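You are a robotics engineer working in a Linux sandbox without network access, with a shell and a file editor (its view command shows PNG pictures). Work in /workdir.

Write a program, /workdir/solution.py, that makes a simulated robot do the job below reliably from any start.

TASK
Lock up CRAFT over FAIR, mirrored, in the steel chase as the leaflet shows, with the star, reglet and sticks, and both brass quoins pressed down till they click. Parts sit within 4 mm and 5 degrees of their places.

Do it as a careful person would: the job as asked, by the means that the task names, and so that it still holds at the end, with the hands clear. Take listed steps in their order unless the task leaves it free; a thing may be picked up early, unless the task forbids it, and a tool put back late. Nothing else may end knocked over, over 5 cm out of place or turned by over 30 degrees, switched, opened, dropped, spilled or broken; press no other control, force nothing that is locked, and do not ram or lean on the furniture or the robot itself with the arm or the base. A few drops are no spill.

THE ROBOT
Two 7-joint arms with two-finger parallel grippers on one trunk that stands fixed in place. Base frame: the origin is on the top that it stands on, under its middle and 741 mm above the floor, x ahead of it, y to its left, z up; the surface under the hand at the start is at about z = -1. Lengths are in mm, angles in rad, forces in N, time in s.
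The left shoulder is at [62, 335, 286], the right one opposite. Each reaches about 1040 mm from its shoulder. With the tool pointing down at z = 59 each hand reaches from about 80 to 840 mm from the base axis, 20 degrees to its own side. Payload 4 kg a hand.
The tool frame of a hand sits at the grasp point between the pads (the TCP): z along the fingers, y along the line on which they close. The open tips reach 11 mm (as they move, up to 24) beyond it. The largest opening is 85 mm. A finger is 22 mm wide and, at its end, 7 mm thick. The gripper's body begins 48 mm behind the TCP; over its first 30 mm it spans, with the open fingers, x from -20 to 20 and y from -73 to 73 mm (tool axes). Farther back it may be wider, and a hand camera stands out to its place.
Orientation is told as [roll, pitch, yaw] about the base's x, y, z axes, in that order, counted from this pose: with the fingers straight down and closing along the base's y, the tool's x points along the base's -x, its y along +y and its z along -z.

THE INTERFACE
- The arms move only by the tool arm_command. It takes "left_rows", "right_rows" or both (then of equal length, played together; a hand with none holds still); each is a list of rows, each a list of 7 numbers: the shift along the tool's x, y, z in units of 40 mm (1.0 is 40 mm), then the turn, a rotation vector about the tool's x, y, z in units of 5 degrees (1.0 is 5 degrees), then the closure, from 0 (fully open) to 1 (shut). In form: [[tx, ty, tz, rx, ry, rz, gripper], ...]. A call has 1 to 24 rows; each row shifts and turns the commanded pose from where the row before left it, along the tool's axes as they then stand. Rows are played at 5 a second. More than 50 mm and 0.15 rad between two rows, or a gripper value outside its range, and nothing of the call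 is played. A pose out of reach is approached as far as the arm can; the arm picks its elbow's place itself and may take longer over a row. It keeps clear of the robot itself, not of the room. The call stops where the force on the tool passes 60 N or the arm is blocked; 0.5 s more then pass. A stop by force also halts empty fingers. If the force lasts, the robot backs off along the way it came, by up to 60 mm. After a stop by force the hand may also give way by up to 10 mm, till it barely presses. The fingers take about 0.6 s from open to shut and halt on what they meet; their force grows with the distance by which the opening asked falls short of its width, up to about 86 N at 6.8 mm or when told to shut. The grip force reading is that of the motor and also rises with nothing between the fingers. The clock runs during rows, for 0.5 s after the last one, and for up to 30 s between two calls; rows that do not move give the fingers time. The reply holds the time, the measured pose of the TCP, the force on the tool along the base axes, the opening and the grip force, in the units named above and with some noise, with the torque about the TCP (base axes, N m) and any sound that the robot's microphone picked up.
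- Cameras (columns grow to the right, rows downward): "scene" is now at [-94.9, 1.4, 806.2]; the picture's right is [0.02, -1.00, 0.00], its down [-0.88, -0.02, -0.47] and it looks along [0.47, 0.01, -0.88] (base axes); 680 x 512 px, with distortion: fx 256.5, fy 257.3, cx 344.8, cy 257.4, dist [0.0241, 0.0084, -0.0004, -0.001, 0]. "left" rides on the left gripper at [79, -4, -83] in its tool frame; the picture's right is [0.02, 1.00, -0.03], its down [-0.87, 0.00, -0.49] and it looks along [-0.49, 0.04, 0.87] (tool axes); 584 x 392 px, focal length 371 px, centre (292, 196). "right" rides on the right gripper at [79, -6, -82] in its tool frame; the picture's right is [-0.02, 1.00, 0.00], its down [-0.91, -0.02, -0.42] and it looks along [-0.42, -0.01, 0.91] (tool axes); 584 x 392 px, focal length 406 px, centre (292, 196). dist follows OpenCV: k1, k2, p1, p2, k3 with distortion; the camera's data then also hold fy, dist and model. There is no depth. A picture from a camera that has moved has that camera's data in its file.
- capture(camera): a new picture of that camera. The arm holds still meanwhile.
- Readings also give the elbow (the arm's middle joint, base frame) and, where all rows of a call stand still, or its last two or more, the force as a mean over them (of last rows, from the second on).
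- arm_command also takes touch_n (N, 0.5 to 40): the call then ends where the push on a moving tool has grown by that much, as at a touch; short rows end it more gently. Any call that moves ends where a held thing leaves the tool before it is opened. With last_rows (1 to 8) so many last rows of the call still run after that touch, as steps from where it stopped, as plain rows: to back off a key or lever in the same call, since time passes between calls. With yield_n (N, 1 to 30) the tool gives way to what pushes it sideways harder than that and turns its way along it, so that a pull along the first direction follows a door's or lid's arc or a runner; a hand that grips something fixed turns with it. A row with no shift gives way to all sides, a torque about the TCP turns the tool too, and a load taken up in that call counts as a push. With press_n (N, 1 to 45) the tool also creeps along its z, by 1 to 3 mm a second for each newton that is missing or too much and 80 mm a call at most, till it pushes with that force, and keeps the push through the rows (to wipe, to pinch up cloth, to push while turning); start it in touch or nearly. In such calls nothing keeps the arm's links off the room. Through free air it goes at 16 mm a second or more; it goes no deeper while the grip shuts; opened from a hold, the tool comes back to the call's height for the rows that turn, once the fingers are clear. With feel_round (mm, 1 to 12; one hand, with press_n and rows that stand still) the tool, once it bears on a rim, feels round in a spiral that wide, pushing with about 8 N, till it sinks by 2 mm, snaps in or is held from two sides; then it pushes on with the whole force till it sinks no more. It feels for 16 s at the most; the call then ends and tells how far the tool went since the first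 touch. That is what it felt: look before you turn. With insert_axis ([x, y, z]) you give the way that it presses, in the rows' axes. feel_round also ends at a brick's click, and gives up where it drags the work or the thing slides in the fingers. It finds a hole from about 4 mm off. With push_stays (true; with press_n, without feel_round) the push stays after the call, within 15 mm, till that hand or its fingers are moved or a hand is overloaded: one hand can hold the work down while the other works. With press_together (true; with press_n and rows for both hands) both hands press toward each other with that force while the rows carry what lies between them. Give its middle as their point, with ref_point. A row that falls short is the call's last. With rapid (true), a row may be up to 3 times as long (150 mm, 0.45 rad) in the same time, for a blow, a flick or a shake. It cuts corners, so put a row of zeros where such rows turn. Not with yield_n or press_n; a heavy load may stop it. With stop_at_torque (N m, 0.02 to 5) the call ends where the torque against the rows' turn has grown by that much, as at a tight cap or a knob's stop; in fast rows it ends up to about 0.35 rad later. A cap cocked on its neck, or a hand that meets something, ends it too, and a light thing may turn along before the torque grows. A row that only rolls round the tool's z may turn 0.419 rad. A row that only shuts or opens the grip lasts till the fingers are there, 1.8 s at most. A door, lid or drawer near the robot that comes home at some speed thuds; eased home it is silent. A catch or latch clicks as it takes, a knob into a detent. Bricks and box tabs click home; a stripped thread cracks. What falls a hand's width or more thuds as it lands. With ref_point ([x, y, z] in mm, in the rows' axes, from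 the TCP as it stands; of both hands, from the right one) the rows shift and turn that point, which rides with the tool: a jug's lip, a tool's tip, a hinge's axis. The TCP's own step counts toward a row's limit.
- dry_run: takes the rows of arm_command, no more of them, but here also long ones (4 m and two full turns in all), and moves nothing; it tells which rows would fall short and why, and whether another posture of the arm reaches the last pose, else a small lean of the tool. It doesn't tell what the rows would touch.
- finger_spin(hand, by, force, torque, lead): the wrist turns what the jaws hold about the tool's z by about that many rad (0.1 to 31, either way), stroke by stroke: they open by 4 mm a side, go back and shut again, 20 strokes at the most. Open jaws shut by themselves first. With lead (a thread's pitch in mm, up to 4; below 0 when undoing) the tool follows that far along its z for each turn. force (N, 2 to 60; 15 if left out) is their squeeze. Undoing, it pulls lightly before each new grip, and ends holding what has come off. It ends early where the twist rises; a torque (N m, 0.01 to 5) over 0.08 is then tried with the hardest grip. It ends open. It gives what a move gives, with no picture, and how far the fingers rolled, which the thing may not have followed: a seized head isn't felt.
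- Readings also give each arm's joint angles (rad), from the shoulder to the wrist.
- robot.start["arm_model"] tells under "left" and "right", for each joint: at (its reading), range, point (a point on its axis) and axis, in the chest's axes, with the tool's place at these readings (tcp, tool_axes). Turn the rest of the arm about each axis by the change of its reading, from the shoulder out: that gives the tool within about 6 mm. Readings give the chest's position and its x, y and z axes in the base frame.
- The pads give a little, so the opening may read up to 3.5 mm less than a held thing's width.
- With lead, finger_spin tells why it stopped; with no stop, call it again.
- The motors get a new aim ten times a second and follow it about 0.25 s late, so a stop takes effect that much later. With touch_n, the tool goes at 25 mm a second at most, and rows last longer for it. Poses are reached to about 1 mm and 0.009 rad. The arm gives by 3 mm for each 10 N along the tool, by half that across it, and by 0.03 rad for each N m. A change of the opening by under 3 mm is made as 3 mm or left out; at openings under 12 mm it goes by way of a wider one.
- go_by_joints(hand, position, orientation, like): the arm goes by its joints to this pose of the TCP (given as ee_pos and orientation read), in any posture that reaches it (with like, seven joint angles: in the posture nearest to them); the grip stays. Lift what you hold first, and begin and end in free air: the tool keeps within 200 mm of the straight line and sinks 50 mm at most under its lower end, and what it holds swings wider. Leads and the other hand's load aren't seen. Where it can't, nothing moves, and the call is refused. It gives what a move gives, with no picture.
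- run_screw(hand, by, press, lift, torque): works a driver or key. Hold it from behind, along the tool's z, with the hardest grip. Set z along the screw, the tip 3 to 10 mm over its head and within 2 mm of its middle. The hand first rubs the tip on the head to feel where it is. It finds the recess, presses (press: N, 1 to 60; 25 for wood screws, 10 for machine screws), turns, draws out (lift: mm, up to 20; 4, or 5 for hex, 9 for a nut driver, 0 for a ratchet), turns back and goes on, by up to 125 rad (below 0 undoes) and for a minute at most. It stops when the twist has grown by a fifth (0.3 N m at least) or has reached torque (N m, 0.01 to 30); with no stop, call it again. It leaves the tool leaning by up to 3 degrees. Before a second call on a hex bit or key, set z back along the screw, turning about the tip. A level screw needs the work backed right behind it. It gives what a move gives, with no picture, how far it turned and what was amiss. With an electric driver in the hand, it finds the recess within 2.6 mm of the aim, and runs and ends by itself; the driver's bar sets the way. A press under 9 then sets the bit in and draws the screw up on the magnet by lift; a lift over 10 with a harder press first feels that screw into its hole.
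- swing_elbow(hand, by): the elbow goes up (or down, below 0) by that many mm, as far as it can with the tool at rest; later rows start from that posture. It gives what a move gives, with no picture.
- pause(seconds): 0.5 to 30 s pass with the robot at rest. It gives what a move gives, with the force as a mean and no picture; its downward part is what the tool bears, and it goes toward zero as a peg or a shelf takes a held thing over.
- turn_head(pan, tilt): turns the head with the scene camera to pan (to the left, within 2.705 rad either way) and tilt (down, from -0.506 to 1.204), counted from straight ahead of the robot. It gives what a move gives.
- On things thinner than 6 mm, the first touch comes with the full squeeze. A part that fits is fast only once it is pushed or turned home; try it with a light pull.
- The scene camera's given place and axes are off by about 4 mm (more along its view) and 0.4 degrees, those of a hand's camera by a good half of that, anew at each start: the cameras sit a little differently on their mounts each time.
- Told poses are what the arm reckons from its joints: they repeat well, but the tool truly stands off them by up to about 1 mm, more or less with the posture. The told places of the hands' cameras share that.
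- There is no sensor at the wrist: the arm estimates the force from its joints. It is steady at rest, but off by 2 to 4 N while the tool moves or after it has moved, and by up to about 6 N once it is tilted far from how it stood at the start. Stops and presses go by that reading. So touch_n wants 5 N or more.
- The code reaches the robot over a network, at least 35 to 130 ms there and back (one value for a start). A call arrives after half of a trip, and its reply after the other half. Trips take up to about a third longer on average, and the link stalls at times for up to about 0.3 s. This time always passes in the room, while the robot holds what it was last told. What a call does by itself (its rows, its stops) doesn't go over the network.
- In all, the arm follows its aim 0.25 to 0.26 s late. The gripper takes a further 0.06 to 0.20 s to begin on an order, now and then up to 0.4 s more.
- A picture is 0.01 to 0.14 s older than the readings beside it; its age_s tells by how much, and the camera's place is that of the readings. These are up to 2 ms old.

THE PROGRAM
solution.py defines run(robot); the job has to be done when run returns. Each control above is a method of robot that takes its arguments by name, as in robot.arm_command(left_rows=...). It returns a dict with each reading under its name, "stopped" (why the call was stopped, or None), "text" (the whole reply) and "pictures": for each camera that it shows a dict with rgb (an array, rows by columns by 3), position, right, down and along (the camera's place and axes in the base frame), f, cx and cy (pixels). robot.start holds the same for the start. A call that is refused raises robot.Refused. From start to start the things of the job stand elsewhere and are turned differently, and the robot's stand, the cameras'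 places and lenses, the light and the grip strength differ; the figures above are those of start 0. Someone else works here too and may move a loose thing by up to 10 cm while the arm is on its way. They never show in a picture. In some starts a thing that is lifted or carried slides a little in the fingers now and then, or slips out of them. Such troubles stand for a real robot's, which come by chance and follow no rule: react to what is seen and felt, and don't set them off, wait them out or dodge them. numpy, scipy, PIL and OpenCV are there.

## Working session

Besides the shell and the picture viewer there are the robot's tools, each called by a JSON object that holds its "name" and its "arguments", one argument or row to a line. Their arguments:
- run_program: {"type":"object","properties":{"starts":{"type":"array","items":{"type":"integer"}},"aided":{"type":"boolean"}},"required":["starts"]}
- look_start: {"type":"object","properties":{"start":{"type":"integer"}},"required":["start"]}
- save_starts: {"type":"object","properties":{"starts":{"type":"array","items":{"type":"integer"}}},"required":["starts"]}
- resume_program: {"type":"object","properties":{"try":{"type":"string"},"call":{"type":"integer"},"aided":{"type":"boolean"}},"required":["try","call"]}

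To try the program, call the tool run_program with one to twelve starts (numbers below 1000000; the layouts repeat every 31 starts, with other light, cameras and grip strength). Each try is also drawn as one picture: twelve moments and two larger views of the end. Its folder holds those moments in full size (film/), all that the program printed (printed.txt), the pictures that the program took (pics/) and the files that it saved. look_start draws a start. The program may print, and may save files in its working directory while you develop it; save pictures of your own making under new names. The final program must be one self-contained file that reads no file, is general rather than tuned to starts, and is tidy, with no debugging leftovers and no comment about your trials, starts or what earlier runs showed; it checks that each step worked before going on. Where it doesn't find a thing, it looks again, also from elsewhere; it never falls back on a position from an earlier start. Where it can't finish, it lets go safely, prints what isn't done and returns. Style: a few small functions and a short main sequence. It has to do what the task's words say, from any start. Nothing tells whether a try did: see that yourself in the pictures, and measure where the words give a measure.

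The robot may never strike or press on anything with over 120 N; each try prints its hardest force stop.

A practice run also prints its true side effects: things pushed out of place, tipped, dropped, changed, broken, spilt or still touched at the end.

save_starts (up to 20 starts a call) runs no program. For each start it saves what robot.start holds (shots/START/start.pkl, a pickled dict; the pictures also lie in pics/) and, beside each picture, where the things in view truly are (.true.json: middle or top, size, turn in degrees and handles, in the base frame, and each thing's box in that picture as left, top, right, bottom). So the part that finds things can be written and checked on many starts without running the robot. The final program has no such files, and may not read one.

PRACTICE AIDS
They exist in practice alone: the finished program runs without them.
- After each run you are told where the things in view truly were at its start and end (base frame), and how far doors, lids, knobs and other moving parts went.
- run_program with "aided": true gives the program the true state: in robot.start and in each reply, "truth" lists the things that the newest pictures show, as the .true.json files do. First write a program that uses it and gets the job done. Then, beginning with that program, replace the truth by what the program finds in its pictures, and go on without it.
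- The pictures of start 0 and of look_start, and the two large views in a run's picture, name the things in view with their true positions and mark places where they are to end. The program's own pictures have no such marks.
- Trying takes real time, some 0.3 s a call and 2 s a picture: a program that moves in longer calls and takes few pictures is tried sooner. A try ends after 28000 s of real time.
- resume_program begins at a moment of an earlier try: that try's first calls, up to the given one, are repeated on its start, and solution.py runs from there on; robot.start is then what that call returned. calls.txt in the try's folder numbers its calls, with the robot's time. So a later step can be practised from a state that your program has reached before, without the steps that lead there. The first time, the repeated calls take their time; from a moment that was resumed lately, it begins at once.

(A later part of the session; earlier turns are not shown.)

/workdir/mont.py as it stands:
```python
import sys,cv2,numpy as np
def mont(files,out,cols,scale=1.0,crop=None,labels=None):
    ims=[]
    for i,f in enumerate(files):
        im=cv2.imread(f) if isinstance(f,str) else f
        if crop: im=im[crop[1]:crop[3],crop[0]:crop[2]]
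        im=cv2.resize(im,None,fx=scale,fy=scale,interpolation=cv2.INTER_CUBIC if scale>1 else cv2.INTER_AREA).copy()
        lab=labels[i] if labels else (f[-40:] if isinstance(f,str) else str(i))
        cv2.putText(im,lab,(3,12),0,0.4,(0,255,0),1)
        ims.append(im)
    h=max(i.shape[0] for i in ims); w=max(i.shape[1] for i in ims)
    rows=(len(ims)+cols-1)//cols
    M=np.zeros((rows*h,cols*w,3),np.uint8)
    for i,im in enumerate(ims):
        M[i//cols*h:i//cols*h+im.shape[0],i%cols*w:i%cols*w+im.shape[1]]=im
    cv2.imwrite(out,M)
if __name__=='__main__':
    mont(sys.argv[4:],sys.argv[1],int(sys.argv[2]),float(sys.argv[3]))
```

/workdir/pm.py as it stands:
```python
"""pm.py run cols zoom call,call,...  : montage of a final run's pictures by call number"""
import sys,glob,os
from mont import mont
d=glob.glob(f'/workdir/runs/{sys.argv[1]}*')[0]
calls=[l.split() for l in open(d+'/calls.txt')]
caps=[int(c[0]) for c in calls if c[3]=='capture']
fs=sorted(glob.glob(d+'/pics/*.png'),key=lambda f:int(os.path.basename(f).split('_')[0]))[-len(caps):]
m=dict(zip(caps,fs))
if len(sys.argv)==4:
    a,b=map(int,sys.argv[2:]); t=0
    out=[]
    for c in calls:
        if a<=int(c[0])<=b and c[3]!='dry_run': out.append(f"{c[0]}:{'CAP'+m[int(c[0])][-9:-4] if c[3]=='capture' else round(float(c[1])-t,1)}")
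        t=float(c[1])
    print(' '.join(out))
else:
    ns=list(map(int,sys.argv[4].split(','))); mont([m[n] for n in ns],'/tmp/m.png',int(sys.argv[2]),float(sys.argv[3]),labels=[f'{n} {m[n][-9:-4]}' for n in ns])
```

```bash
cd /workdir; python3 pm.py 030_start390 60 388; python3 pm.py 030_start392 250 420 | tr ' ' '\n' | grep CAP | tr '\n' ' '
```

```text
60:CAPright 62:3.9 63:CAPright 65:4.2 66:CAPright 68:2.1 69:CAPright 71:3.8 73:3.2 74:CAP_left 76:5.3 77:1.4 78:CAP_left 80:5.5 81:3.2 83:2.2 84:CAPright 86:2.1 88:2.9 89:CAP_left 91:4.4 92:CAP_left 94:2.5 96:2.1 97:CAPright 99:2.1 101:5.3 102:1.2 103:CAP_left 105:5.3 106:1.2 108:5.0 109:CAPright 111:4.2 112:CAPright 114:5.5 115:2.1 116:CAPright 118:5.1 119:CAPright 121:4.2 124:3.7 125:CAP_left 128:1.8 129:2.5 130:1.7 131:1.6 133:5.4 134:1.1 135:CAP_left 136:2.8 137:1.4 138:1.5 139:1.0 140:1.3 141:1.4 143:2.0 144:CAP_left 146:5.4 147:1.3 151:5.3 152:3.0 153:CAPright 157:4.1 158:2.5 159:1.8 160:1.3 162:2.0 163:2.3 164:1.6 165:1.3 168:1.4 169:CAPright 172:1.3 173:2.5 174:1.6 175:1.5 176:1.6 178:5.5 179:2.1 182:5.4 183:CAP_left 186:1.8 187:2.5 188:1.8 189:1.3 191:4.5 192:CAP_left 193:2.9 194:1.3 195:1.6 196:0.9 197:1.6 198:1.3 200:2.1 201:CAP_left 203:5.4 204:1.1 205:5.1 206:1.1 209:5.4 210:2.5 211:CAPright 214:1.3 215:2.5 216:2.3 217:1.8 218:1.5 220:5.5 221:2.3 224:6.1 225:3.3 226:CAPright 229:1.4 230:2.5 231:1.8 232:2.1 233:1.6 235:5.4 236:2.3 239:5.4 240:2.3 241:CAPright 244:2.0 245:2.5 246:1.8 247:1.5 249:2.9 250:CAPright 251:2.8 252:1.4 253:1.5 254:1.0 255:1.7 256:1.6 258:3.2 259:CAPright 262:4.8 263:CAPright 265:4.7 268:3.2 269:CAP_left 272:3.3 273:2.5 274:1.6 275:1.5 276:1.6 278:3.6 280:2.9 281:CAP_left 283:2.1 284:CAP_left 286:4.3 287:CAP_left 289:5.4 290:4.1 291:CAP_left 293:5.3 294:2.6 295:6.0 296:1.1 298:4.1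 299:CAPright 302:5.0 303:CAPright 306:1.4 307:2.5 308:1.7 309:1.6 311:2.4 312:2.1 313:1.6 314:1.4 317:1.4 318:CAPright 321:1.3 322:2.6 323:1.7 324:1.6 325:1.5 327:5.3 328:2.4 331:5.5 332:2.1 333:CAPright 336:1.8 337:2.5 338:1.8 339:2.1 340:1.6 342:5.4 343:2.3 346:5.5 347:2.0 348:CAPright 351:2.1 352:2.5 353:1.6 354:1.5 355:1.6 357:5.5 358:2.3 361:5.4 362:2.1 363:CAPright 366:1.8 367:2.5 368:1.8 369:1.9 370:1.6 372:5.4 373:2.3 376:5.4 377:2.1 378:CAPright 381:1.3 382:2.6 383:1.5 384:2.2 385:1.5 387:5.4 388:2.3
251:CAP_left 257:CAPright 261:CAPright 271:CAP_left 283:CAP_left 292:CAP_left 301:CAP_left 305:CAP_left 314:CAP_left 323:CAP_left 327:CAP_left 336:CAP_left 349:CAP_left 357:CAPright 374:CAPright 377:CAPright 380:CAPright 383:CAPright 386:CAPright 389:CAPright 392:CAPright 398:CAP_left 402:CAP_left 411:CAP_left 420:CAP_left 
```

```bash
cd /workdir && python3 pm.py 030_start390 4 0.68 135,153,169,192,211,250,269,318 && cp /tmp/m.png /tmp/m1.png && python3 pm.py 030_start392 4 0.68 $(python3 pm.py 030_start392 421 600 | tr ' ' '\n' | grep CAP | cut -d: -f1 | head -16 | paste -sd,) && python3 -c "
import cv2,numpy as np
cv2.imwrite('/tmp/m.png',np.vstack([cv2.imread('/tmp/m1.png'),cv2.imread('/tmp/m.png')]))"
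```

```text
(no output)
```

View /tmp/m.png

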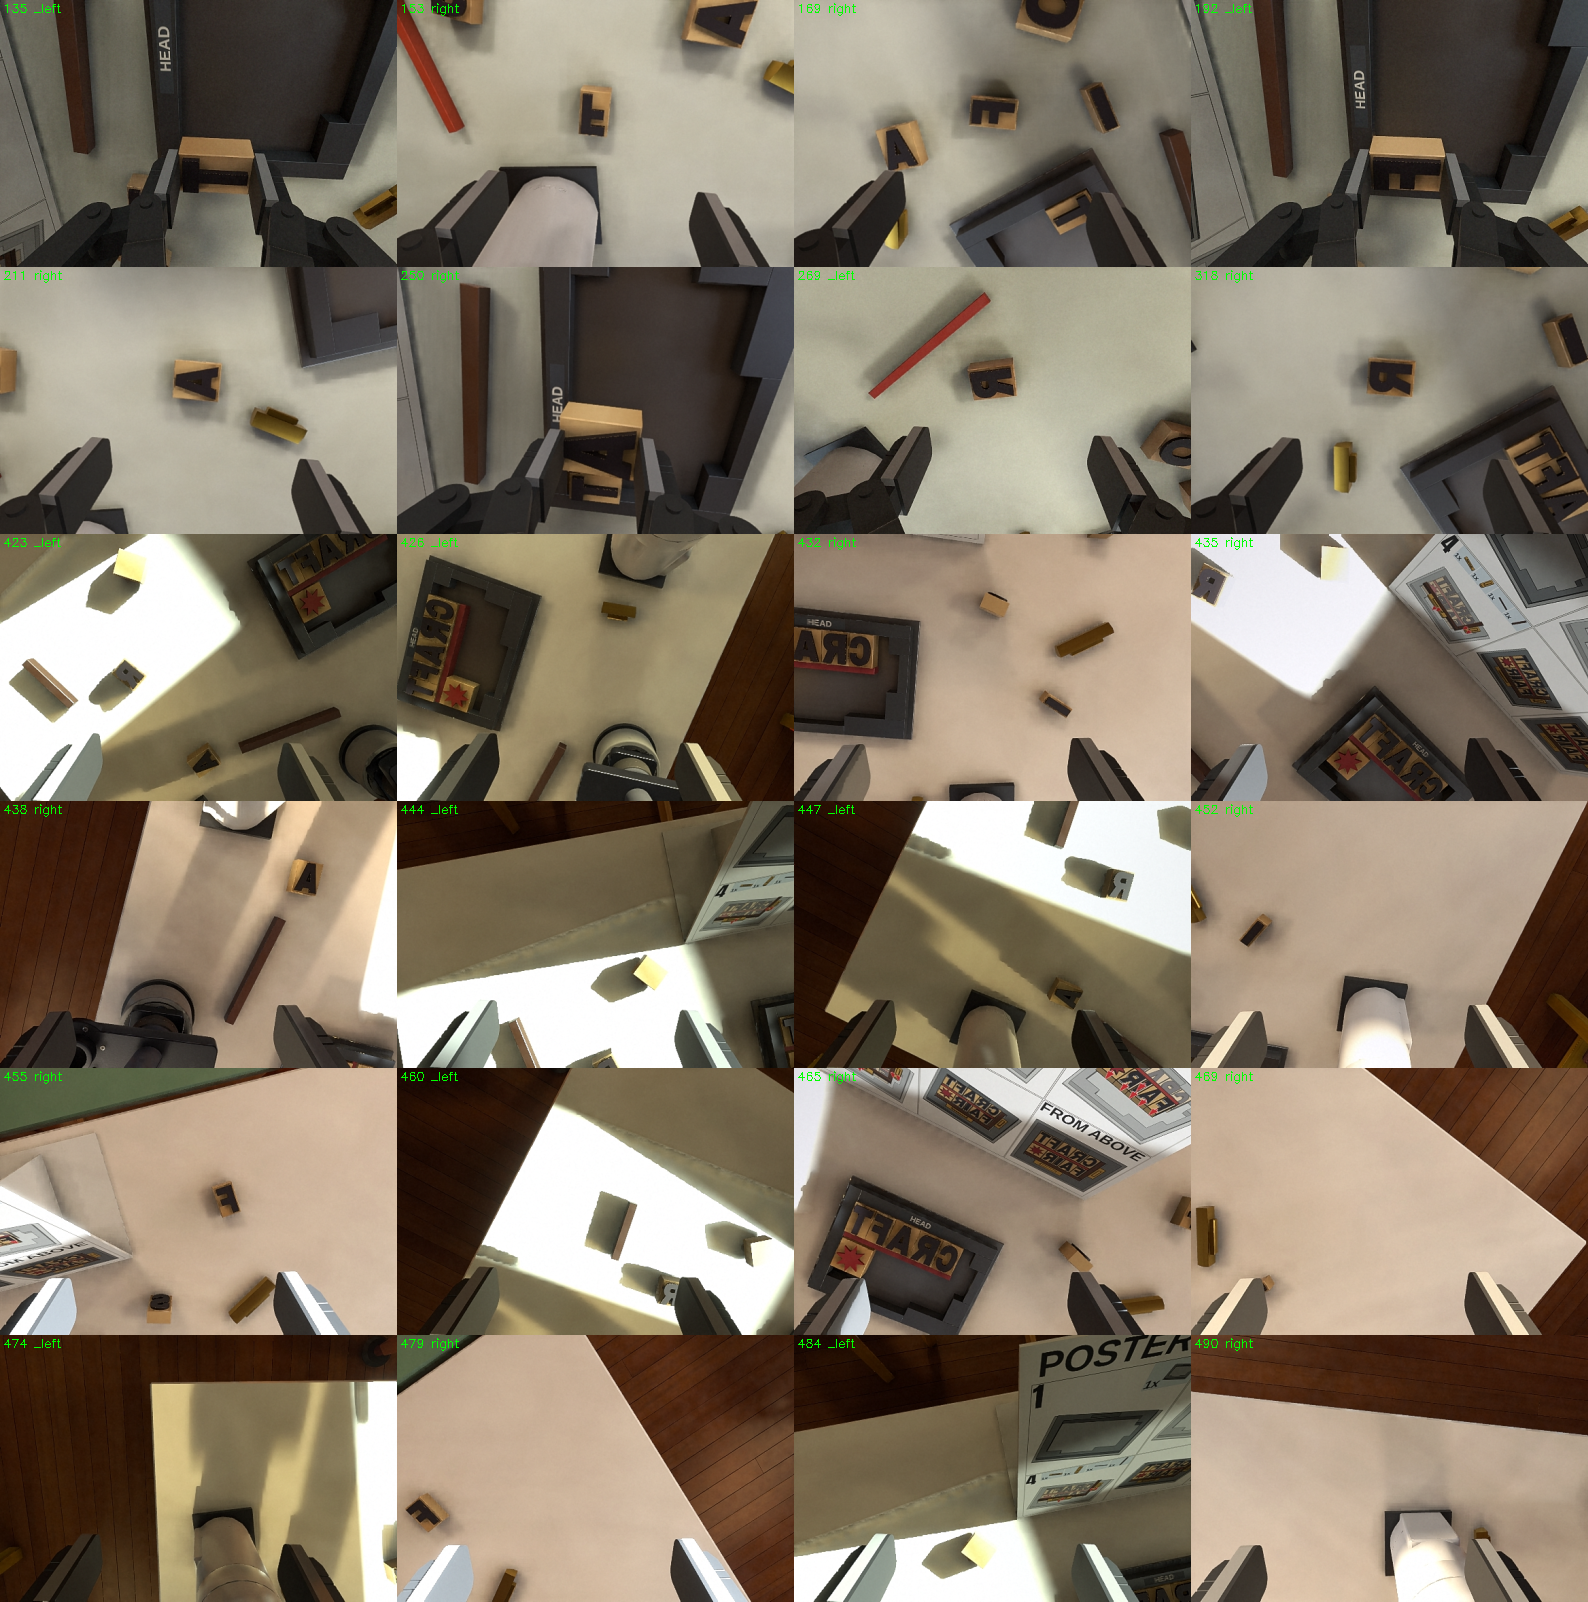

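```bash
cd /workdir && ls && wc -l src/* && cat src/h_grip.py
```

```text
ba.py
ba2.py
bm.py
build.sh
bv.py
dev.py
ed.py
exp_base.py
explore_base.py
final.sh
lay.py
lint.py
mkset.py
mont.py
off.py
pics
pix.py
pm.py
rl.py
runs
shots
solution.py
src
start0
t1.py
t10.py
t11.py
t12.py
t13.py
t14.py
t15.py
t16.py
t17.py
t18.py
t19.py
t2.py
t20.py
t21.py
t22.py
t23.py
t24.py
t25.py
t26.py
t27.py
t28.py
t29.py
t3.py
t30.py
t31.py
t32.py
t4.py
t40.py
t41.py
t42.py
t43.py
t44.py
t45.py
t46.py
t5.py
t6.py
t7.py
t8.py
t9.py
t_scene.py
tab.py
tidy1.py
tidy2.py
tmp
tr.py
v.py
vis.py
  105 src/a_head.py
  109 src/b_picture.py
   65 src/c_edges.py
  101 src/d_parts.py
   24 src/d_q_net.py
  226 src/d_see.py
  145 src/e_hand.py
   95 src/f_plan.py
  254 src/g_bench.py
  227 src/h_grip.py
  292 src/i_job.py
   10 src/z_drop.py
   31 src/z_log.py
 1684 total
# ---------------------------------------------------------------- gripping

@dataclass
class Grip:
    """A hand's pose on a part, the width between its fingers, and its frame in the part's."""
    hand: Hand
    part: Part
    pose: np.ndarray
    width: float
    hold: np.ndarray
    cost: float = 0
    gape: float = GAPE

    def balls(self):
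        size = np.array(SIZES[self.part.kind]) * self.part.scale - 6
        points = grid(np.linspace(-.5, .5, 7), (-.5, .5), (-.5, .5)) * size
        load = carry(np.linalg.inv(self.hold), points)
        return np.r_[hand_balls(self.width), np.insert(load, 3, 3, 1)]

    def pose_for(self, at):
        """The hand's pose that puts the part at a frame."""
        return self.hand.unwound(pose_of(at @ self.hold))


def withdrawn(poses, by):
    poses = np.array(poses)
    poses[..., :3] = carry(frame(poses), [0, 0, by])
    return poses


def crowding(hand, poses, opening, solids, clearance):
    """A cost for coming close to things on the way to each pose; infinite where it is too close."""
    def free(solids, backs):
        return np.min([room(hand, withdrawn(poses, by), balls, solids) for by in backs], 0)

    balls = hand_balls(opening)
    below, around = free(solids[:1], [0]), free(solids[1:], [0, 20, 45])
    costs = ramp(below, 4, 0) + 2 * ramp(around, 14, 0)
    return np.where(np.minimum(below, around) > clearance, costs, np.inf)


def grips_on(bench, part, variants, gape=GAPE):
    """The free grips on a part among variants of (shift along the fingers' width, depth of
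    the tips under the top of its body, skew, pitch)."""
    at, size, found = frame(part.pose), np.array(SIZES[part.kind]) * bench.scale, []
    up = np.abs(at[2, :3]).argmax()
    for hand, axis, sign in itertools.product(bench.hands, range(3), (-1, 1)):
        low, high = bounds(part.kind)[[0, -1], axis] * bench.scale
        width, solids = high - low, bench.solids(hand, part)
        if axis == up or width > 70:
            continue
        y, z, top = at[:3, axis] * sign, at[:3, up] * np.sign(at[2, up]), np.eye(4)
        middle = at[:3, 3] + y * sign * (low + high) / 2
        top[:3] = np.c_[np.cross(y, z), y, z, middle + z * size[up] / 2]
        usable = variants[np.abs(variants[:, 0]) <= max(7, size[3 - axis - up] / 2 - 12)]
        tips = frame(np.insert(usable * (1, -1, 1, 1), (1, 3), 0, 1))
        poses = hand.unwound(pose_of(top @ tips @ frame([0, 0, tip(width)])))
        tight = np.maximum(*(crowding(hand, poses, width + more, solids, min(1, gape / GAPE))
                             for more in (0, gape)))
        costs = effort(hand, poses) + np.abs(usable) @ (.03, -.25, .15, 0) + 2 + tight
        found += [Grip(hand, part, pose, width, np.linalg.inv(at) @ frame(pose), cost, gape)
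                  for pose, cost in zip(poses, costs) if cost < np.inf]
    return found


def slanting_grips(bench, part):
    """Grips from many directions; fingers that come askew open wider and turn the part."""
    shifts = (0, -50, 50) if part.kind in SPACERS else (0, -2.5, 2.5)
    skews = (0, -25, 25, -45, 45) if part.kind in SPACERS else (0, -25, 25)
    bites = [bite for bite in part.pose[2] + (4, 0, -2.5, -5) if bite > 2]
    return [grip for skew in skews for grip in grips_on(
        bench, part, grid(shifts, bites, [skew], range(-60, 61, 15)), GAPE + 1.3 * abs(skew))]


def free_spots(bench, part, rest):
    """Frames at which a part could be laid down handily, and their costs."""
    middle, solids = bench.middle(), bench.solids(None, part)[1:]
    steps, height = range(-360, 361, 30), resting_height(part.kind, rest) * bench.scale + .5
    poses = grid(middle[0] + steps, middle[1] + steps, [height], range(0, 360, 30), *zip(rest))
    along = np.linspace(-.5, .5, 5)[:, None] * (SIZES[part.kind][0], 0, 0)
    farthest = np.maximum(*(length(poses[:, :2] - shoulder[:2]) for shoulder in SHOULDER.values()))
    moved = length(poses[:, :3] - part.pose[:3])
    unturned = (frame(poses) * frame(part.pose))[:, :3, :3].sum((1, 2)) > 1.3
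    costs = (length(poses[:, :3] - middle) / 200 + moved / 600 + 8 * unturned * (moved < 90)
             + 20 * ramp(distance(carry(frame(poses), along), solids).min(1), 50, 15)
             + 5 * ramp(distance(poses[:, :3] + (0, 0, 100), bench.fixed), 150, 50)
             + 5 * ramp(farthest, 640, 720)
             + 50 * (poses[:, 0] < 100) + 50 * (bench.from_edge(poses[:, :3]) < 120))
    best = np.argsort(costs)[:150]
    return frame(poses[best]), costs[best]


def delivery_costs(bench, grip, targets, clearance=1):
    """What it costs to bring a gripped part to each of the frames; infinite where it cannot."""
    poses, solids = grip.pose_for(targets), bench.solids(grip.hand, grip.part)
    return (grip.cost + effort(grip.hand, poses) + np.abs(poses[:, 3] - grip.pose[3]) / 150
            + crowding(grip.hand, poses, grip.width + 6, solids, clearance))


def first_feasible(bench, options):
    """The cheapest plan that the arms can follow; a plan lists grips with their target frames."""
    def feasible(grip, target):
        hand, end = grip.hand, grip.pose_for(target)
        stops = [hand.aim, withdrawn(grip.pose, 45), raised(end, 30)]
        legs = [route(hand, a, b, hand_balls(grip.width), bench.solids(hand, grip.part))
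                for a, b in zip(stops, stops[1:])]
        return all(leg is not None for leg in legs) and bench.can_follow(
            hand, np.vstack([coarse(legs[0]), grip.pose, coarse(legs[1]), end]))

    plans = [plan for cost, plan in bench.ranked(options)[:10] if cost < 40]
    return next((plan for plan in plans if all(feasible(*leg) for leg in plan)), None)


def plan_direct(bench, part, target):
    """A plan that takes an upright part from above, by the top of its body, straight to the
    target. The fingers must not stand out beyond its left end, where its neighbour will be."""
    if not part.is_upright():
        return None
    bite, options = 5.5 if part.kind in STICKS else BITE, []
    for grip in grips_on(bench, part, grid((0, -5, 5, -20, 20), [bite], [0], [0])):
        for turn in turns(part.kind):
            twin = replace(grip, hold=frame([0, 0, 0, turn]) @ grip.hold)
            if abs(twin.hold[1, 1]) > .9 and twin.hold[0, 3] + SIZES[part.kind][0] / 2 > 12:
                options.append((delivery_costs(bench, twin, target[None])[0], [(twin, target)]))
    return first_feasible(bench, options)


def plan_relay(bench, part, rest):
    """A plan that lays a part down on a free spot, tipping it to the given rest if need be."""
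    spots, spot_costs = free_spots(bench, part, rest)
    options = []
    for grip in sorted(slanting_grips(bench, part), key=lambda grip: grip.cost):
        _, sideways, upward, _ = (spots[0] @ grip.hold)[2]
        if abs(sideways) < .1 and upward > .45 and len(options) < 80:
            costs = delivery_costs(bench, grip, spots) + spot_costs
            options.append((costs.min(), [(grip, spots[costs.argmin()])]))
    return first_feasible(bench, options)


def plan_handover(bench, part):
    """A plan that rolls a long part upright by passing it from one hand to the other."""
    if abs(frame(part.pose)[2, 1]) < .9:
        return None
    spots, spot_costs = free_spots(bench, part, UPRIGHT)
    aloft, options = spots @ frame([0, 0, 60, 0, part.pose[4] / 2]), []
    width, wrist = SIZES[part.kind][1] * bench.scale, [0, 0, WRIST]
    for giver in grips_on(bench, part, grid([-20], (10, 6), [0], [-15])):
        hand = next(hand for hand in bench.hands if hand is not giver.hand)
        hold = (frame([0, 0, 0, 180 * (giver.hold[0, 0] > 0)]) @ frame([-20, 0, -1, 0, 0, -15])
                @ frame([0, 0, tip(width)]))
        taker = Grip(hand, part, hand.aim, width, hold)
        apart = (carry(aloft @ hold, wrist) - carry(aloft @ giver.hold, wrist))[:, 1]
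        costs = (spot_costs + delivery_costs(bench, giver, aloft, 10)
                 + delivery_costs(bench, taker, aloft, 10) + delivery_costs(bench, taker, spots)
                 + 50 * ramp(apart * hand.side, 400, 200))
        for i in np.argsort(costs)[:3]:
            second = replace(taker, pose=taker.pose_for(aloft[i]))
            options.append((costs[i], [(giver, aloft[i]), (second, spots[i])]))
    return first_feasible(bench, options)


def take(bench, grip, leeway):
    """Closes a hand on a part, and checks that it is between the fingers."""
    hand = grip.hand
    hand.opening = min(85, grip.width + grip.gape)
    bench.go(hand, withdrawn(grip.pose, 45))
    print('   take', hand.name, grip.pose.round(1), hand.reading("wrist_force")) #DEV
    if not hand.move(grip.pose, step=6, touch_n=8):
        print('   MET', (hand.measured() - grip.pose)[:3], hand.reading("wrist_force")); hand.capture() #DEV
        raise Trouble(f"the fingers met something at the {grip.part.kind}")
    hand.set_opening(grip.width - SQUEEZE)
    print('   gap', hand.reading("finger_gap"), round(grip.width, 1), hand.reading("grip_force"), hand.reading("wrist_force"), (hand.measured() - hand.aim)[:3]) #DEV
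    if abs(hand.reading("finger_gap") - grip.width) > leeway:
        hand.set_opening(grip.width + grip.gape)
        raise Trouble(f"the {grip.part.kind} is not between the fingers")
    hand.grip, grip.width = grip, min(grip.width, hand.reading("finger_gap") + 1)
    bench.loose = [part for part in bench.loose if part is not grip.part]


def let_go(hand, gape):
    width, hand.grip = hand.grip.width, None
    hand.set_opening(width + gape)
    hand.follow(divide([hand.aim, withdrawn(hand.aim, 45)], 15))


def carry_to(bench, grip, target):
    """Lifts a held part clear and brings it to a frame."""
    hand = grip.hand
    lowest = carry(frame(hand.aim), grip.balls()[:, :3])[:, 2].min()
    hand.follow(divide([hand.aim, raised(hand.aim, max(0, 48 - lowest))], 15))
    bench.go(hand, grip.pose_for(target))


def lay_down(bench, grip, spot):
    carry_to(bench, grip, frame([0, 0, 35]) @ spot)
    grip.hand.move(grip.pose_for(spot), step=5, touch_n=7)
    bench.loose.append(replace(grip.part, pose=pose_of(spot)))
    bench.last_seen = spot[:3, 3]
    let_go(grip.hand, 8)


def put_aside(bench, grip):
    """Lays a held part on a free spot, on the face that is now its lowest."""
    def tilt(rest):
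        return length(frame([0, 0, 0, 0, *rest])[2, :3] - held[2, :3])

    held = frame(grip.hand.aim) @ np.linalg.inv(grip.hold)
    rest = min((UPRIGHT, ON_SIDE, ON_END, FACE_DOWN), key=tilt)
    spots, costs = free_spots(bench, grip.part, rest)
    lay_down(bench, grip, spots[np.argmin(costs + delivery_costs(bench, grip, spots))])


def pick_out(bench, part):
    """Takes a part off the chase, by a shallow grip if there is no room for more."""
    shifts, bites = (0, -7, 7, -20, 20, -45, 45), (1.5, 2, 2.5, 4, 6, 8)
    variants = grid(shifts, bites, [0], (0, -15, 15, -30, 30))
    grips = [grip for gape in (5, 8, 12) for grip in grips_on(bench, part, variants, gape)]
    print('   pick out', len(grips)) #DEV
    for _, grip in bench.ranked([(grip.cost - grip.gape / 6, grip) for grip in grips])[:12]:
        if bench.reach(grip.hand, withdrawn(grip.pose, 45)):
            print('   by', grip.hand.name, grip.pose.round(), grip.gape, carry(grip.hold, [0, 0, -tip(grip.width)])) #DEV
            take(bench, grip, 6.5)
            grip.hand.capture() #DEV
            return put_aside(bench, grip)
    raise Trouble(f"the {part.kind} cannot be taken out of the chase")
```

```bash
cd /workdir && cat src/d_see.py src/e_hand.py
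```

```text
# ---------------------------------------------------------------- seeing parts

def outline_map(image, seen, blur):
    """A map whose sum over a shape is the length of outline along which the image rises inward."""
    slope = np.array(np.gradient(blurred(image, blur) - blurred(image, 3 * blur))) * blur
    slope *= seen / (blurred(filtered(np.hypot(*slope), cv2.MORPH_DILATE, 4 * blur), blur) + .012)
    return np.float32(-np.gradient(slope[0], axis=0) - np.gradient(slope[1], axis=1))


def features(picture):
    """Each pixel's darkness, redness and yellowness: as they are, against wide and narrow
    surroundings, and as a mean nearby."""
    r, g, b = np.moveaxis(np.log(blurred(picture.rgb, .8) + 8), -1, 0)
    plain = np.dstack([4.5 - g, r - g, g - b])
    wide, narrow = (plain - filtered(blurred(plain, 1.2), cv2.MORPH_OPEN, span * picture.per_mm())
                    for span in (65, 16))
    return np.dstack([plain, wide, narrow, blurred(wide, 5 * picture.per_mm())])


@lru_cache(6)
def materials(picture):
    """For each pixel, the chances of the materials."""
    hidden = np.tanh(features(picture) @ FIRST_LAYER[:, 1:].T + FIRST_LAYER[:, 0])
    return np.float32(softmax(hidden @ SECOND_LAYER[:, 1:].T + SECOND_LAYER[:, 0], -1))


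def warmth(picture):
    """High on the wooden floor, low on the table."""
    return np.log(blurred(picture.rgb, 1) + 12) @ np.float32([1, 0, -1])


def evidence(layers, seen, pixel, blur):
    """For each material, a map whose sum over a shape tells how well such a thing fits there."""
    r, g, b, *chances = layers
    warm = r - b - .3 * g - chances[0]
    block, bar, ruddy, inky = (outline_map(image, seen, blur) * pixel / 2
                               for image in (warm, warm - chances[2], r - g, .7 * (b - r) - g))
    ground, wood, ink, red, brown, brass = np.float32(chances) * seen * pixel ** 2 / 10
    standing = .3 * (wood + red + brown + brass) - ground
    return {"wood": block + standing + .7 * wood + .3 * ink,
            "red": ruddy + standing + .7 * red - ink,
            "brown": bar + standing + .7 * brown - ink,
            "brass": bar + standing + .7 * brass - ink,
            "ink": inky + 2 * (ink - wood),
            "star": ruddy + 2 * (red - wood)}


class Patch:
    """A picture laid flat on a square about a point, with pixels of a given size."""

    def __init__(self, picture, point, pixel, beside=(), beneath=()):
        half, view = int(150 / pixel), picture.lens @ np.linalg.inv(picture.camera)[:3]
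        plane = np.c_[view[:, :2] * pixel, view @ [*point[:2] - half * pixel, point[2], 1]]
        self.view, self.eye, self.pixel = np.linalg.solve(plane, view), picture.camera[:3, 3], pixel

        def flat(layer, border=cv2.BORDER_REPLICATE):
            return cv2.warpPerspective(layer, np.linalg.inv(plane), (2 * half,) * 2,
                                       borderMode=border)

        seen = np.float32(1 - picture.hidden)
        for part in beside:
            picture.paint(seen, part.corners(), 0)
        self.seen = flat(seen, cv2.BORDER_CONSTANT)
        layers = np.dstack([np.log(blurred(picture.rgb, .5) + 12), materials(picture)])
        blur = max(pixel, .7, view[2] @ [*point, 1] / picture.lens[0, 0]) / pixel
        self.maps = evidence([flat(layer) for layer in cv2.split(layers)], self.seen, pixel, blur)
        explained = np.zeros_like(self.seen)
        for part in sorted(beneath, key=lambda part: part.kind in WIDTHS):
            masks = self.masks(part, 0)
            explained[masks[0][1] > 0] = 0
            explained += sum(mask * self.maps[material] for material, mask in masks)
        for material in ("wood", "red", "brown", "brass"):
            self.maps[material] -= explained

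    def masks(self, part, slack):
        """The materials of a part and of its face, each with the pixels that it covers."""
        def flat(points):
            local = points * part.scale @ view[:, :3].T + view[:, 3]
            return np.int32((local[:, :2] / local[:, 2:] - slack) * 16)

        (stuffs, pieces, face), at = shape(part.kind), frame(part.pose)
        view = self.view @ at
        masks = np.zeros((2, *np.subtract(self.seen.shape, 2 * slack)), np.uint8)
        for piece in pieces:
            cv2.fillConvexPoly(masks[0], cv2.convexHull(flat(piece)), 1, shift=4)
        for layer in face:
            cv2.fillPoly(masks[1], [flat(line) for line in layer], 1, shift=4)
        if (self.eye - at[:3, 3]) @ at[:3, 2] < 0:
            masks[1] &= ~masks[0]
        masks[0] |= masks[1]
        return list(zip(stuffs, masks))

    def scores(self, part, slack):
        """How well outline and colour of a part fit, for each shift by up to slack pixels."""
        total = np.zeros((2 * slack + 1,) * 2)
        for material, mask in self.masks(part, slack):
            x, y, w, h = cv2.boundingRect(mask)
            if w:
                mask = mask[y:y + h, x:x + w]
                window = np.s_[y:y + h + 2 * slack, x:x + w + 2 * slack]
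                lines, _ = cv2.findContours(mask, cv2.RETR_LIST, cv2.CHAIN_APPROX_TC89_L1)
                outline = self.pixel * sum(cv2.arcLength(line, True) for line in lines)
                due = .1 * outline / int(mask.sum())
                total += cv2.matchTemplate(self.maps[material][window] - due * self.seen[window],
                                           np.float32(mask), cv2.TM_CCORR)
        return total


def best_of(*parts):
    return max(parts, key=lambda part: part.score)


def slide(patches, part, slack):
    """The part, slid on its level to where it fits best."""
    scores = np.mean([patch.scores(part, slack) for patch in patches], 0)
    _, score, _, at = cv2.minMaxLoc(scores)
    shift = np.subtract(at, slack) * patches[0].pixel
    return Part(part.kind, part.pose + [*shift, 0, 0, 0, 0], part.scale, score)


def refine(patch, part, scale):
    """The part, slid, turned and sized till it fits best; spare letters have sizes of their own."""
    def varied(turn, size):
        other = slide([patch], Part(part.kind, part.pose + [0, 0, 0, turn, 0, 0], size), 8)
        other.score -= (300 if part.kind in SPARE else 2000) * (size / scale - 1) ** 2
        return other

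    part = varied(0, scale)
    for turn, grow in ((4, 0), (0, .05), (2, 0), (0, .03), (1, 0), (0, .015), (.5, 0)):
        if turn or part.kind in WIDTHS:
            part = best_of(part, varied(turn, part.scale + grow), varied(-turn, part.scale - grow))
    return part


def likely_parts(patches, ground, choices, scale):
    """Rough readings of what rests near a point, the best first; choices are (kind, rest)."""
    rough = []
    for kind, rest in choices:
        yaws, slack = (range(0, 180, 5), 32) if SIZES[kind][0] > 80 else (range(0, 360, 12), 14)
        poses = grid(*zip(ground + (0, 0, resting_height(kind, rest) * scale)), yaws, *zip(rest))
        rough += [best_of(*(slide(patches, Part(kind, pose, scale), slack) for pose in half))
                  for half in np.split(poses, 2)]
    return sorted(rough, key=lambda part: -part.score)


def identify(picture, point, choices, scale, others):
    """The part on the table that best explains the picture near a point."""
    rough = likely_parts([Patch(picture, point, 1.8, others)], point * (1, 1, 0), choices, scale)
    patch = Patch(picture, point, .6, others)
    fine = [refine(patch, part, scale) for part in rough[:22]]
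    for part in fine:
        # An upright stick with its shadow can pass for one that lies on its side.
        part.score *= .87 if part.kind in STICKS and not part.is_upright() else 1
    part = best_of(*fine)
    rivals = [other.score for other in fine if part.overlaps(other) and not part.is_like(other)]
    part.second = round(max([0, *rivals])) #DEV
    part.sure = part.score > 1.04 * max([65, *rivals]) and in_clear_view(picture, part)
    return part


def settle(patches, part, tilt):
    """The part, raised, turned and tilted by steps of that size till it fits several views best."""
    def moved(change):
        at = frame(part.pose[:4]) @ frame([0, 0, *change]) @ frame([0, 0, 0, 0, *part.pose[4:]])
        return slide(patches, replace(part, pose=pose_of(at)), 12)

    stubby = 40 / max(SIZES[part.kind])
    change, _ = climb(lambda changes: np.array([moved(change).score for change in changes]),
                      np.zeros(4), (5, 6 * stubby, tilt, tilt * stubby), 2)
    return moved(change)


def find_fallen(pictures, kind, scale, grounds, beside, beneath):
    """The part of that kind which best explains several pictures, lying anyhow near one of the
    grounds; a level pose is preferred."""
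    def patches(point, pixel):
        return [Patch(picture, point, pixel, beside, beneath) for picture in pictures]

    choices = [choice for choice in guises((kind,)) if choice[0] == kind]
    rough = [part for ground in grounds
             for part in likely_parts(patches(ground, 1.8), ground, choices, scale)[:3]]
    level, tilted = [], []
    for part in sorted(rough, key=lambda part: -part.score)[:6]:
        near = patches(part.pose[:3], .9)
        level.append(settle(near, part, 0))
        tilted.append(settle(near, part, 12))
    print('    fallen', [(p.pose.round().astype(int).tolist(), round(p.score), round(q.score)) for p, q in zip(tilted, level)]) #DEV
    level, tilted = best_of(*level), best_of(*tilted)
    return level if level.score > .96 * tilted.score else tilted


def in_clear_view(picture, part):
    """Whether the part is in view, with the table around it."""
    zones, pixels = np.zeros_like(picture.hidden), picture.project(part.corners(3))
    picture.paint(zones, part.corners(6), 1)
    picture.paint(zones, part.corners(2), 2)
    return ((pixels > 0).all() and (pixels < zones.shape[::-1]).all()
            and picture.hidden[zones == 2].mean() < .08
            and np.median(warmth(picture)[zones == 1]) < .6)


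def find_parts(picture, known, choices, scale):
    """What lies in the picture apart from the known parts."""
    per_mm, stands = picture.per_mm(), 1 - materials(picture)[..., 0]
    seen, pixels = 1 - picture.hidden, np.dstack(np.indices(stands.shape)[::-1])
    floor = filtered(warmth(picture) + picture.hidden, cv2.MORPH_OPEN, 70 * per_mm) * seen
    table = filtered(floor, cv2.MORPH_DILATE, 20 * per_mm) < .6
    near = length(picture.ground(pixels, 0) - picture.camera[:3, 3]) < 650
    marks, found = filtered(stands * seen * table * near, cv2.MORPH_OPEN, 4 * per_mm), []
    for _ in range(20):
        for part in known + found:
            picture.paint(marks, part.corners(6), 0)
        _, most, _, pixel = cv2.minMaxLoc(blurred(marks, 10 * per_mm))
        if most < .2:
            break
        point = picture.ground(np.array(pixel), 10)
        part = identify(picture, point, choices, scale, known + found)
        if length(part.pose[:2] - point[:2]) > 20:
            part = best_of(part, identify(picture, part.pose[:3], choices, scale, known + found))
        if part.score > 45 and not any(map(part.overlaps, known + found)):
            found.append(part)
        else:
            cv2.circle(marks, pixel, int(22 * per_mm), 0, -1)
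    return found


# ---------------------------------------------------------------- hands

def tip(opening):
    """How far the fingertips reach beyond the TCP."""
    return np.sqrt(57.5 ** 2 - (opening / 2 - 5.5) ** 2) - 33


def finger_balls(opening):
    """The finger on the +y side as balls (x, y, z, radius) in the hand's frame."""
    y, z = opening / 2, -tip(opening)
    links = np.linspace((y + 7, z + 48), (13, 80), 5)
    return np.array([(x, y + 3.5, z + 3.5, 3.5) for x in (-8, -3, 3, 8)]
                    + [(x, y + 6.5, z + up, 6.5) for x in (-5, 5) for up in (13, 23, 33)]
                    + [(x, *link, 10) for x in (-11, 11) for link in links]
                    + [(0, y + 18, z + 55, 18), (0, 50, 68, 22)])


def hand_balls(opening):
    body = [(0, 0, z, 43) for z in range(120, 330, 40)] + [(0, 0, 75, 28), (42, 0, 95, 18)]
    camera = [(-83, 0, 98, 23), (-62, -28, 148, 25), (-62, 28, 148, 25)]
    return np.vstack([finger_balls(opening), finger_balls(opening) * (1, -1, 1, 1), body, camera])


def divide(poses, step=40, turn=8):
    """Poses along the straight legs through the given ones, without the first."""
    legs = []
    for a, b in zip(poses[:-1], poses[1:]):
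        count = max(1, length(b[:3] - a[:3]) / step, np.abs(b[3:] - a[3:]).sum() / turn)
        legs.append(np.linspace(a, b, int(np.ceil(count)) + 1)[1:])
    return np.vstack(legs)


class Hand:
    """One arm. In the hand's frame the fingers point to -z and close along y, and the camera
    is on the -x side. Told heights are shifted so that the table is at z = 0."""

    def __init__(self, robot, name):
        self.robot, self.name, self.reply = robot, name, robot.start
        self.shoulder, self.side = SHOULDER[name], np.sign(SHOULDER[name][1])
        self.shift, self.mount_error = np.zeros(3), np.eye(4)
        self.grip, self.clicked = None, False
        self.opening, self.aim = 85, self.unwound(self.measured())
        self.mount = np.linalg.inv(frame(self.aim)) @ Picture(robot.start["pictures"][name]).camera
        self.home = self.unwound(np.array([330, 540 * self.side, 340, 180 + 38 * self.side, 0, 0]))

    def reading(self, what):
        return np.array(self.reply[f"{self.name}_{what}"])

    def measured(self):
        turn = Rotation.from_euler("xyz", self.reading("orientation"))
        return np.r_[self.reading("ee_pos") + self.shift, turn.as_euler("ZXY", degrees=True)]

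    def wrist(self, poses):
        """The wrist's place, counted from the shoulder."""
        return carry(frame(poses), [0, 0, WRIST]) - self.shoulder

    def twist(self, poses):
        """The hand's turn against the arm; the last joint allows nearly 0 to 360."""
        return poses[..., 3] - heading(self.wrist(poses))

    def unwound(self, poses):
        poses = np.array(poses, float)
        poses[..., 3] -= self.twist(poses) // 360 * 360
        return poses

    def rows(self, path):
        frames = frame([self.aim, *path]) @ DOWN
        steps = np.linalg.inv(frames[:-1]) @ frames[1:]
        turns = Rotation.from_matrix(steps[:, :3, :3]).as_rotvec(degrees=True)
        closure = np.full(len(steps), 1 - self.opening / 85)
        return {f"{self.name}_rows": np.c_[steps[:, :3, 3] / 40, turns / 5, closure].tolist()}

    def trust_reading(self, share):
        """Draws the pose that is believed to be commanded toward the measured one."""
        miss = self.measured() - self.aim
        self.aim = self.aim + share * np.r_[miss[:3], wrap(miss[3:])]

    def move(self, *poses, step=40, **options):
        """Goes through the poses; tells whether it arrived without a stop."""
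        path = np.vstack([divide([self.aim, *poses], step), poses[-1]])
        for first in range(0, len(path), 24):
            self.reply = self.robot.arm_command(**self.rows(path[first:first + 24]), **options)
            self.aim = path[first:first + 24][-1]
            self.clicked |= bool(re.search("heard:.*(snap|click)", self.reply["text"]))
            if self.grip and not self.holds():
                self.trust_reading(1)
                raise Trouble(f"the {self.grip.part.kind} has left the fingers")
            if self.reply["stopped"] or "out of reach" in self.reply["text"]:
                self.trust_reading(1)
                return False
        return True

    def follow(self, path):
        if not self.move(*path):
            raise Trouble(f"the {self.name} hand stopped on its way: {self.reply['stopped']}")
        self.trust_reading(.3)

    def can_follow(self, path):
        try:
            text = self.robot.dry_run(**self.rows(path))["text"]
            if "fall short" in text: print('   dry', self.name, text[text.find("(row"):][:70]) #DEV
            return "fall short" not in text
        except self.robot.Refused:
            return False

    def straighten(self):
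        """Takes a plain posture with the elbow up, over the hand's home."""
        way = self.side * self.robot.start["arm_model"][self.name]["axis"][0][2]
        for _ in range(8):
            with suppress(self.robot.Refused):
                self.reply = self.robot.go_by_joints(
                    hand=self.name, position=[*self.home[:2].tolist(), 400],
                    orientation=[0, 0, float(np.radians(wrap(self.home[3])))],
                    like=[float(.66 * way), .15, 0, 1.45, 0, 1.55, 0])
                break
        self.aim = self.unwound(self.measured())
        self.follow([self.home])

    def contorted(self):
        return abs(self.reading("joint angles")[2]) > 1.2

    def holds(self):
        return self.grip is not None and self.reading("finger_gap") > self.grip.width - 4

    def balls(self):
        """The hand with what it holds."""
        return hand_balls(self.opening) if self.grip is None else self.grip.balls()

    def set_opening(self, opening):
        self.opening = float(np.clip(opening, 0, 85))
        self.move(*[self.aim] * 3)

    def capture(self):
        picture = Picture(self.robot.capture(camera=self.name)["pictures"][self.name])
        picture.camera = frame(self.shift) @ picture.camera @ self.mount_error
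        picture.hand, gap = frame(self.measured()), self.reading("finger_gap")
        y, z = gap / 2, -tip(gap)
        pad = [(y, z), (y + 7, z), (y + 14, z + 7), (y + 14, z + 45), (y, z + 45)]
        links = [(y, z + 40), (y + 34, z + 38), (70, 62), (10, 62)]
        for side, (outline, half) in itertools.product((-1, 1), ((pad, 11), (links, 17))):
            corners = [(x, side * y, z) for y, z in outline for x in (-half, half)]
            picture.paint(picture.hidden, carry(picture.hand, corners), border=7)
        return picture
```

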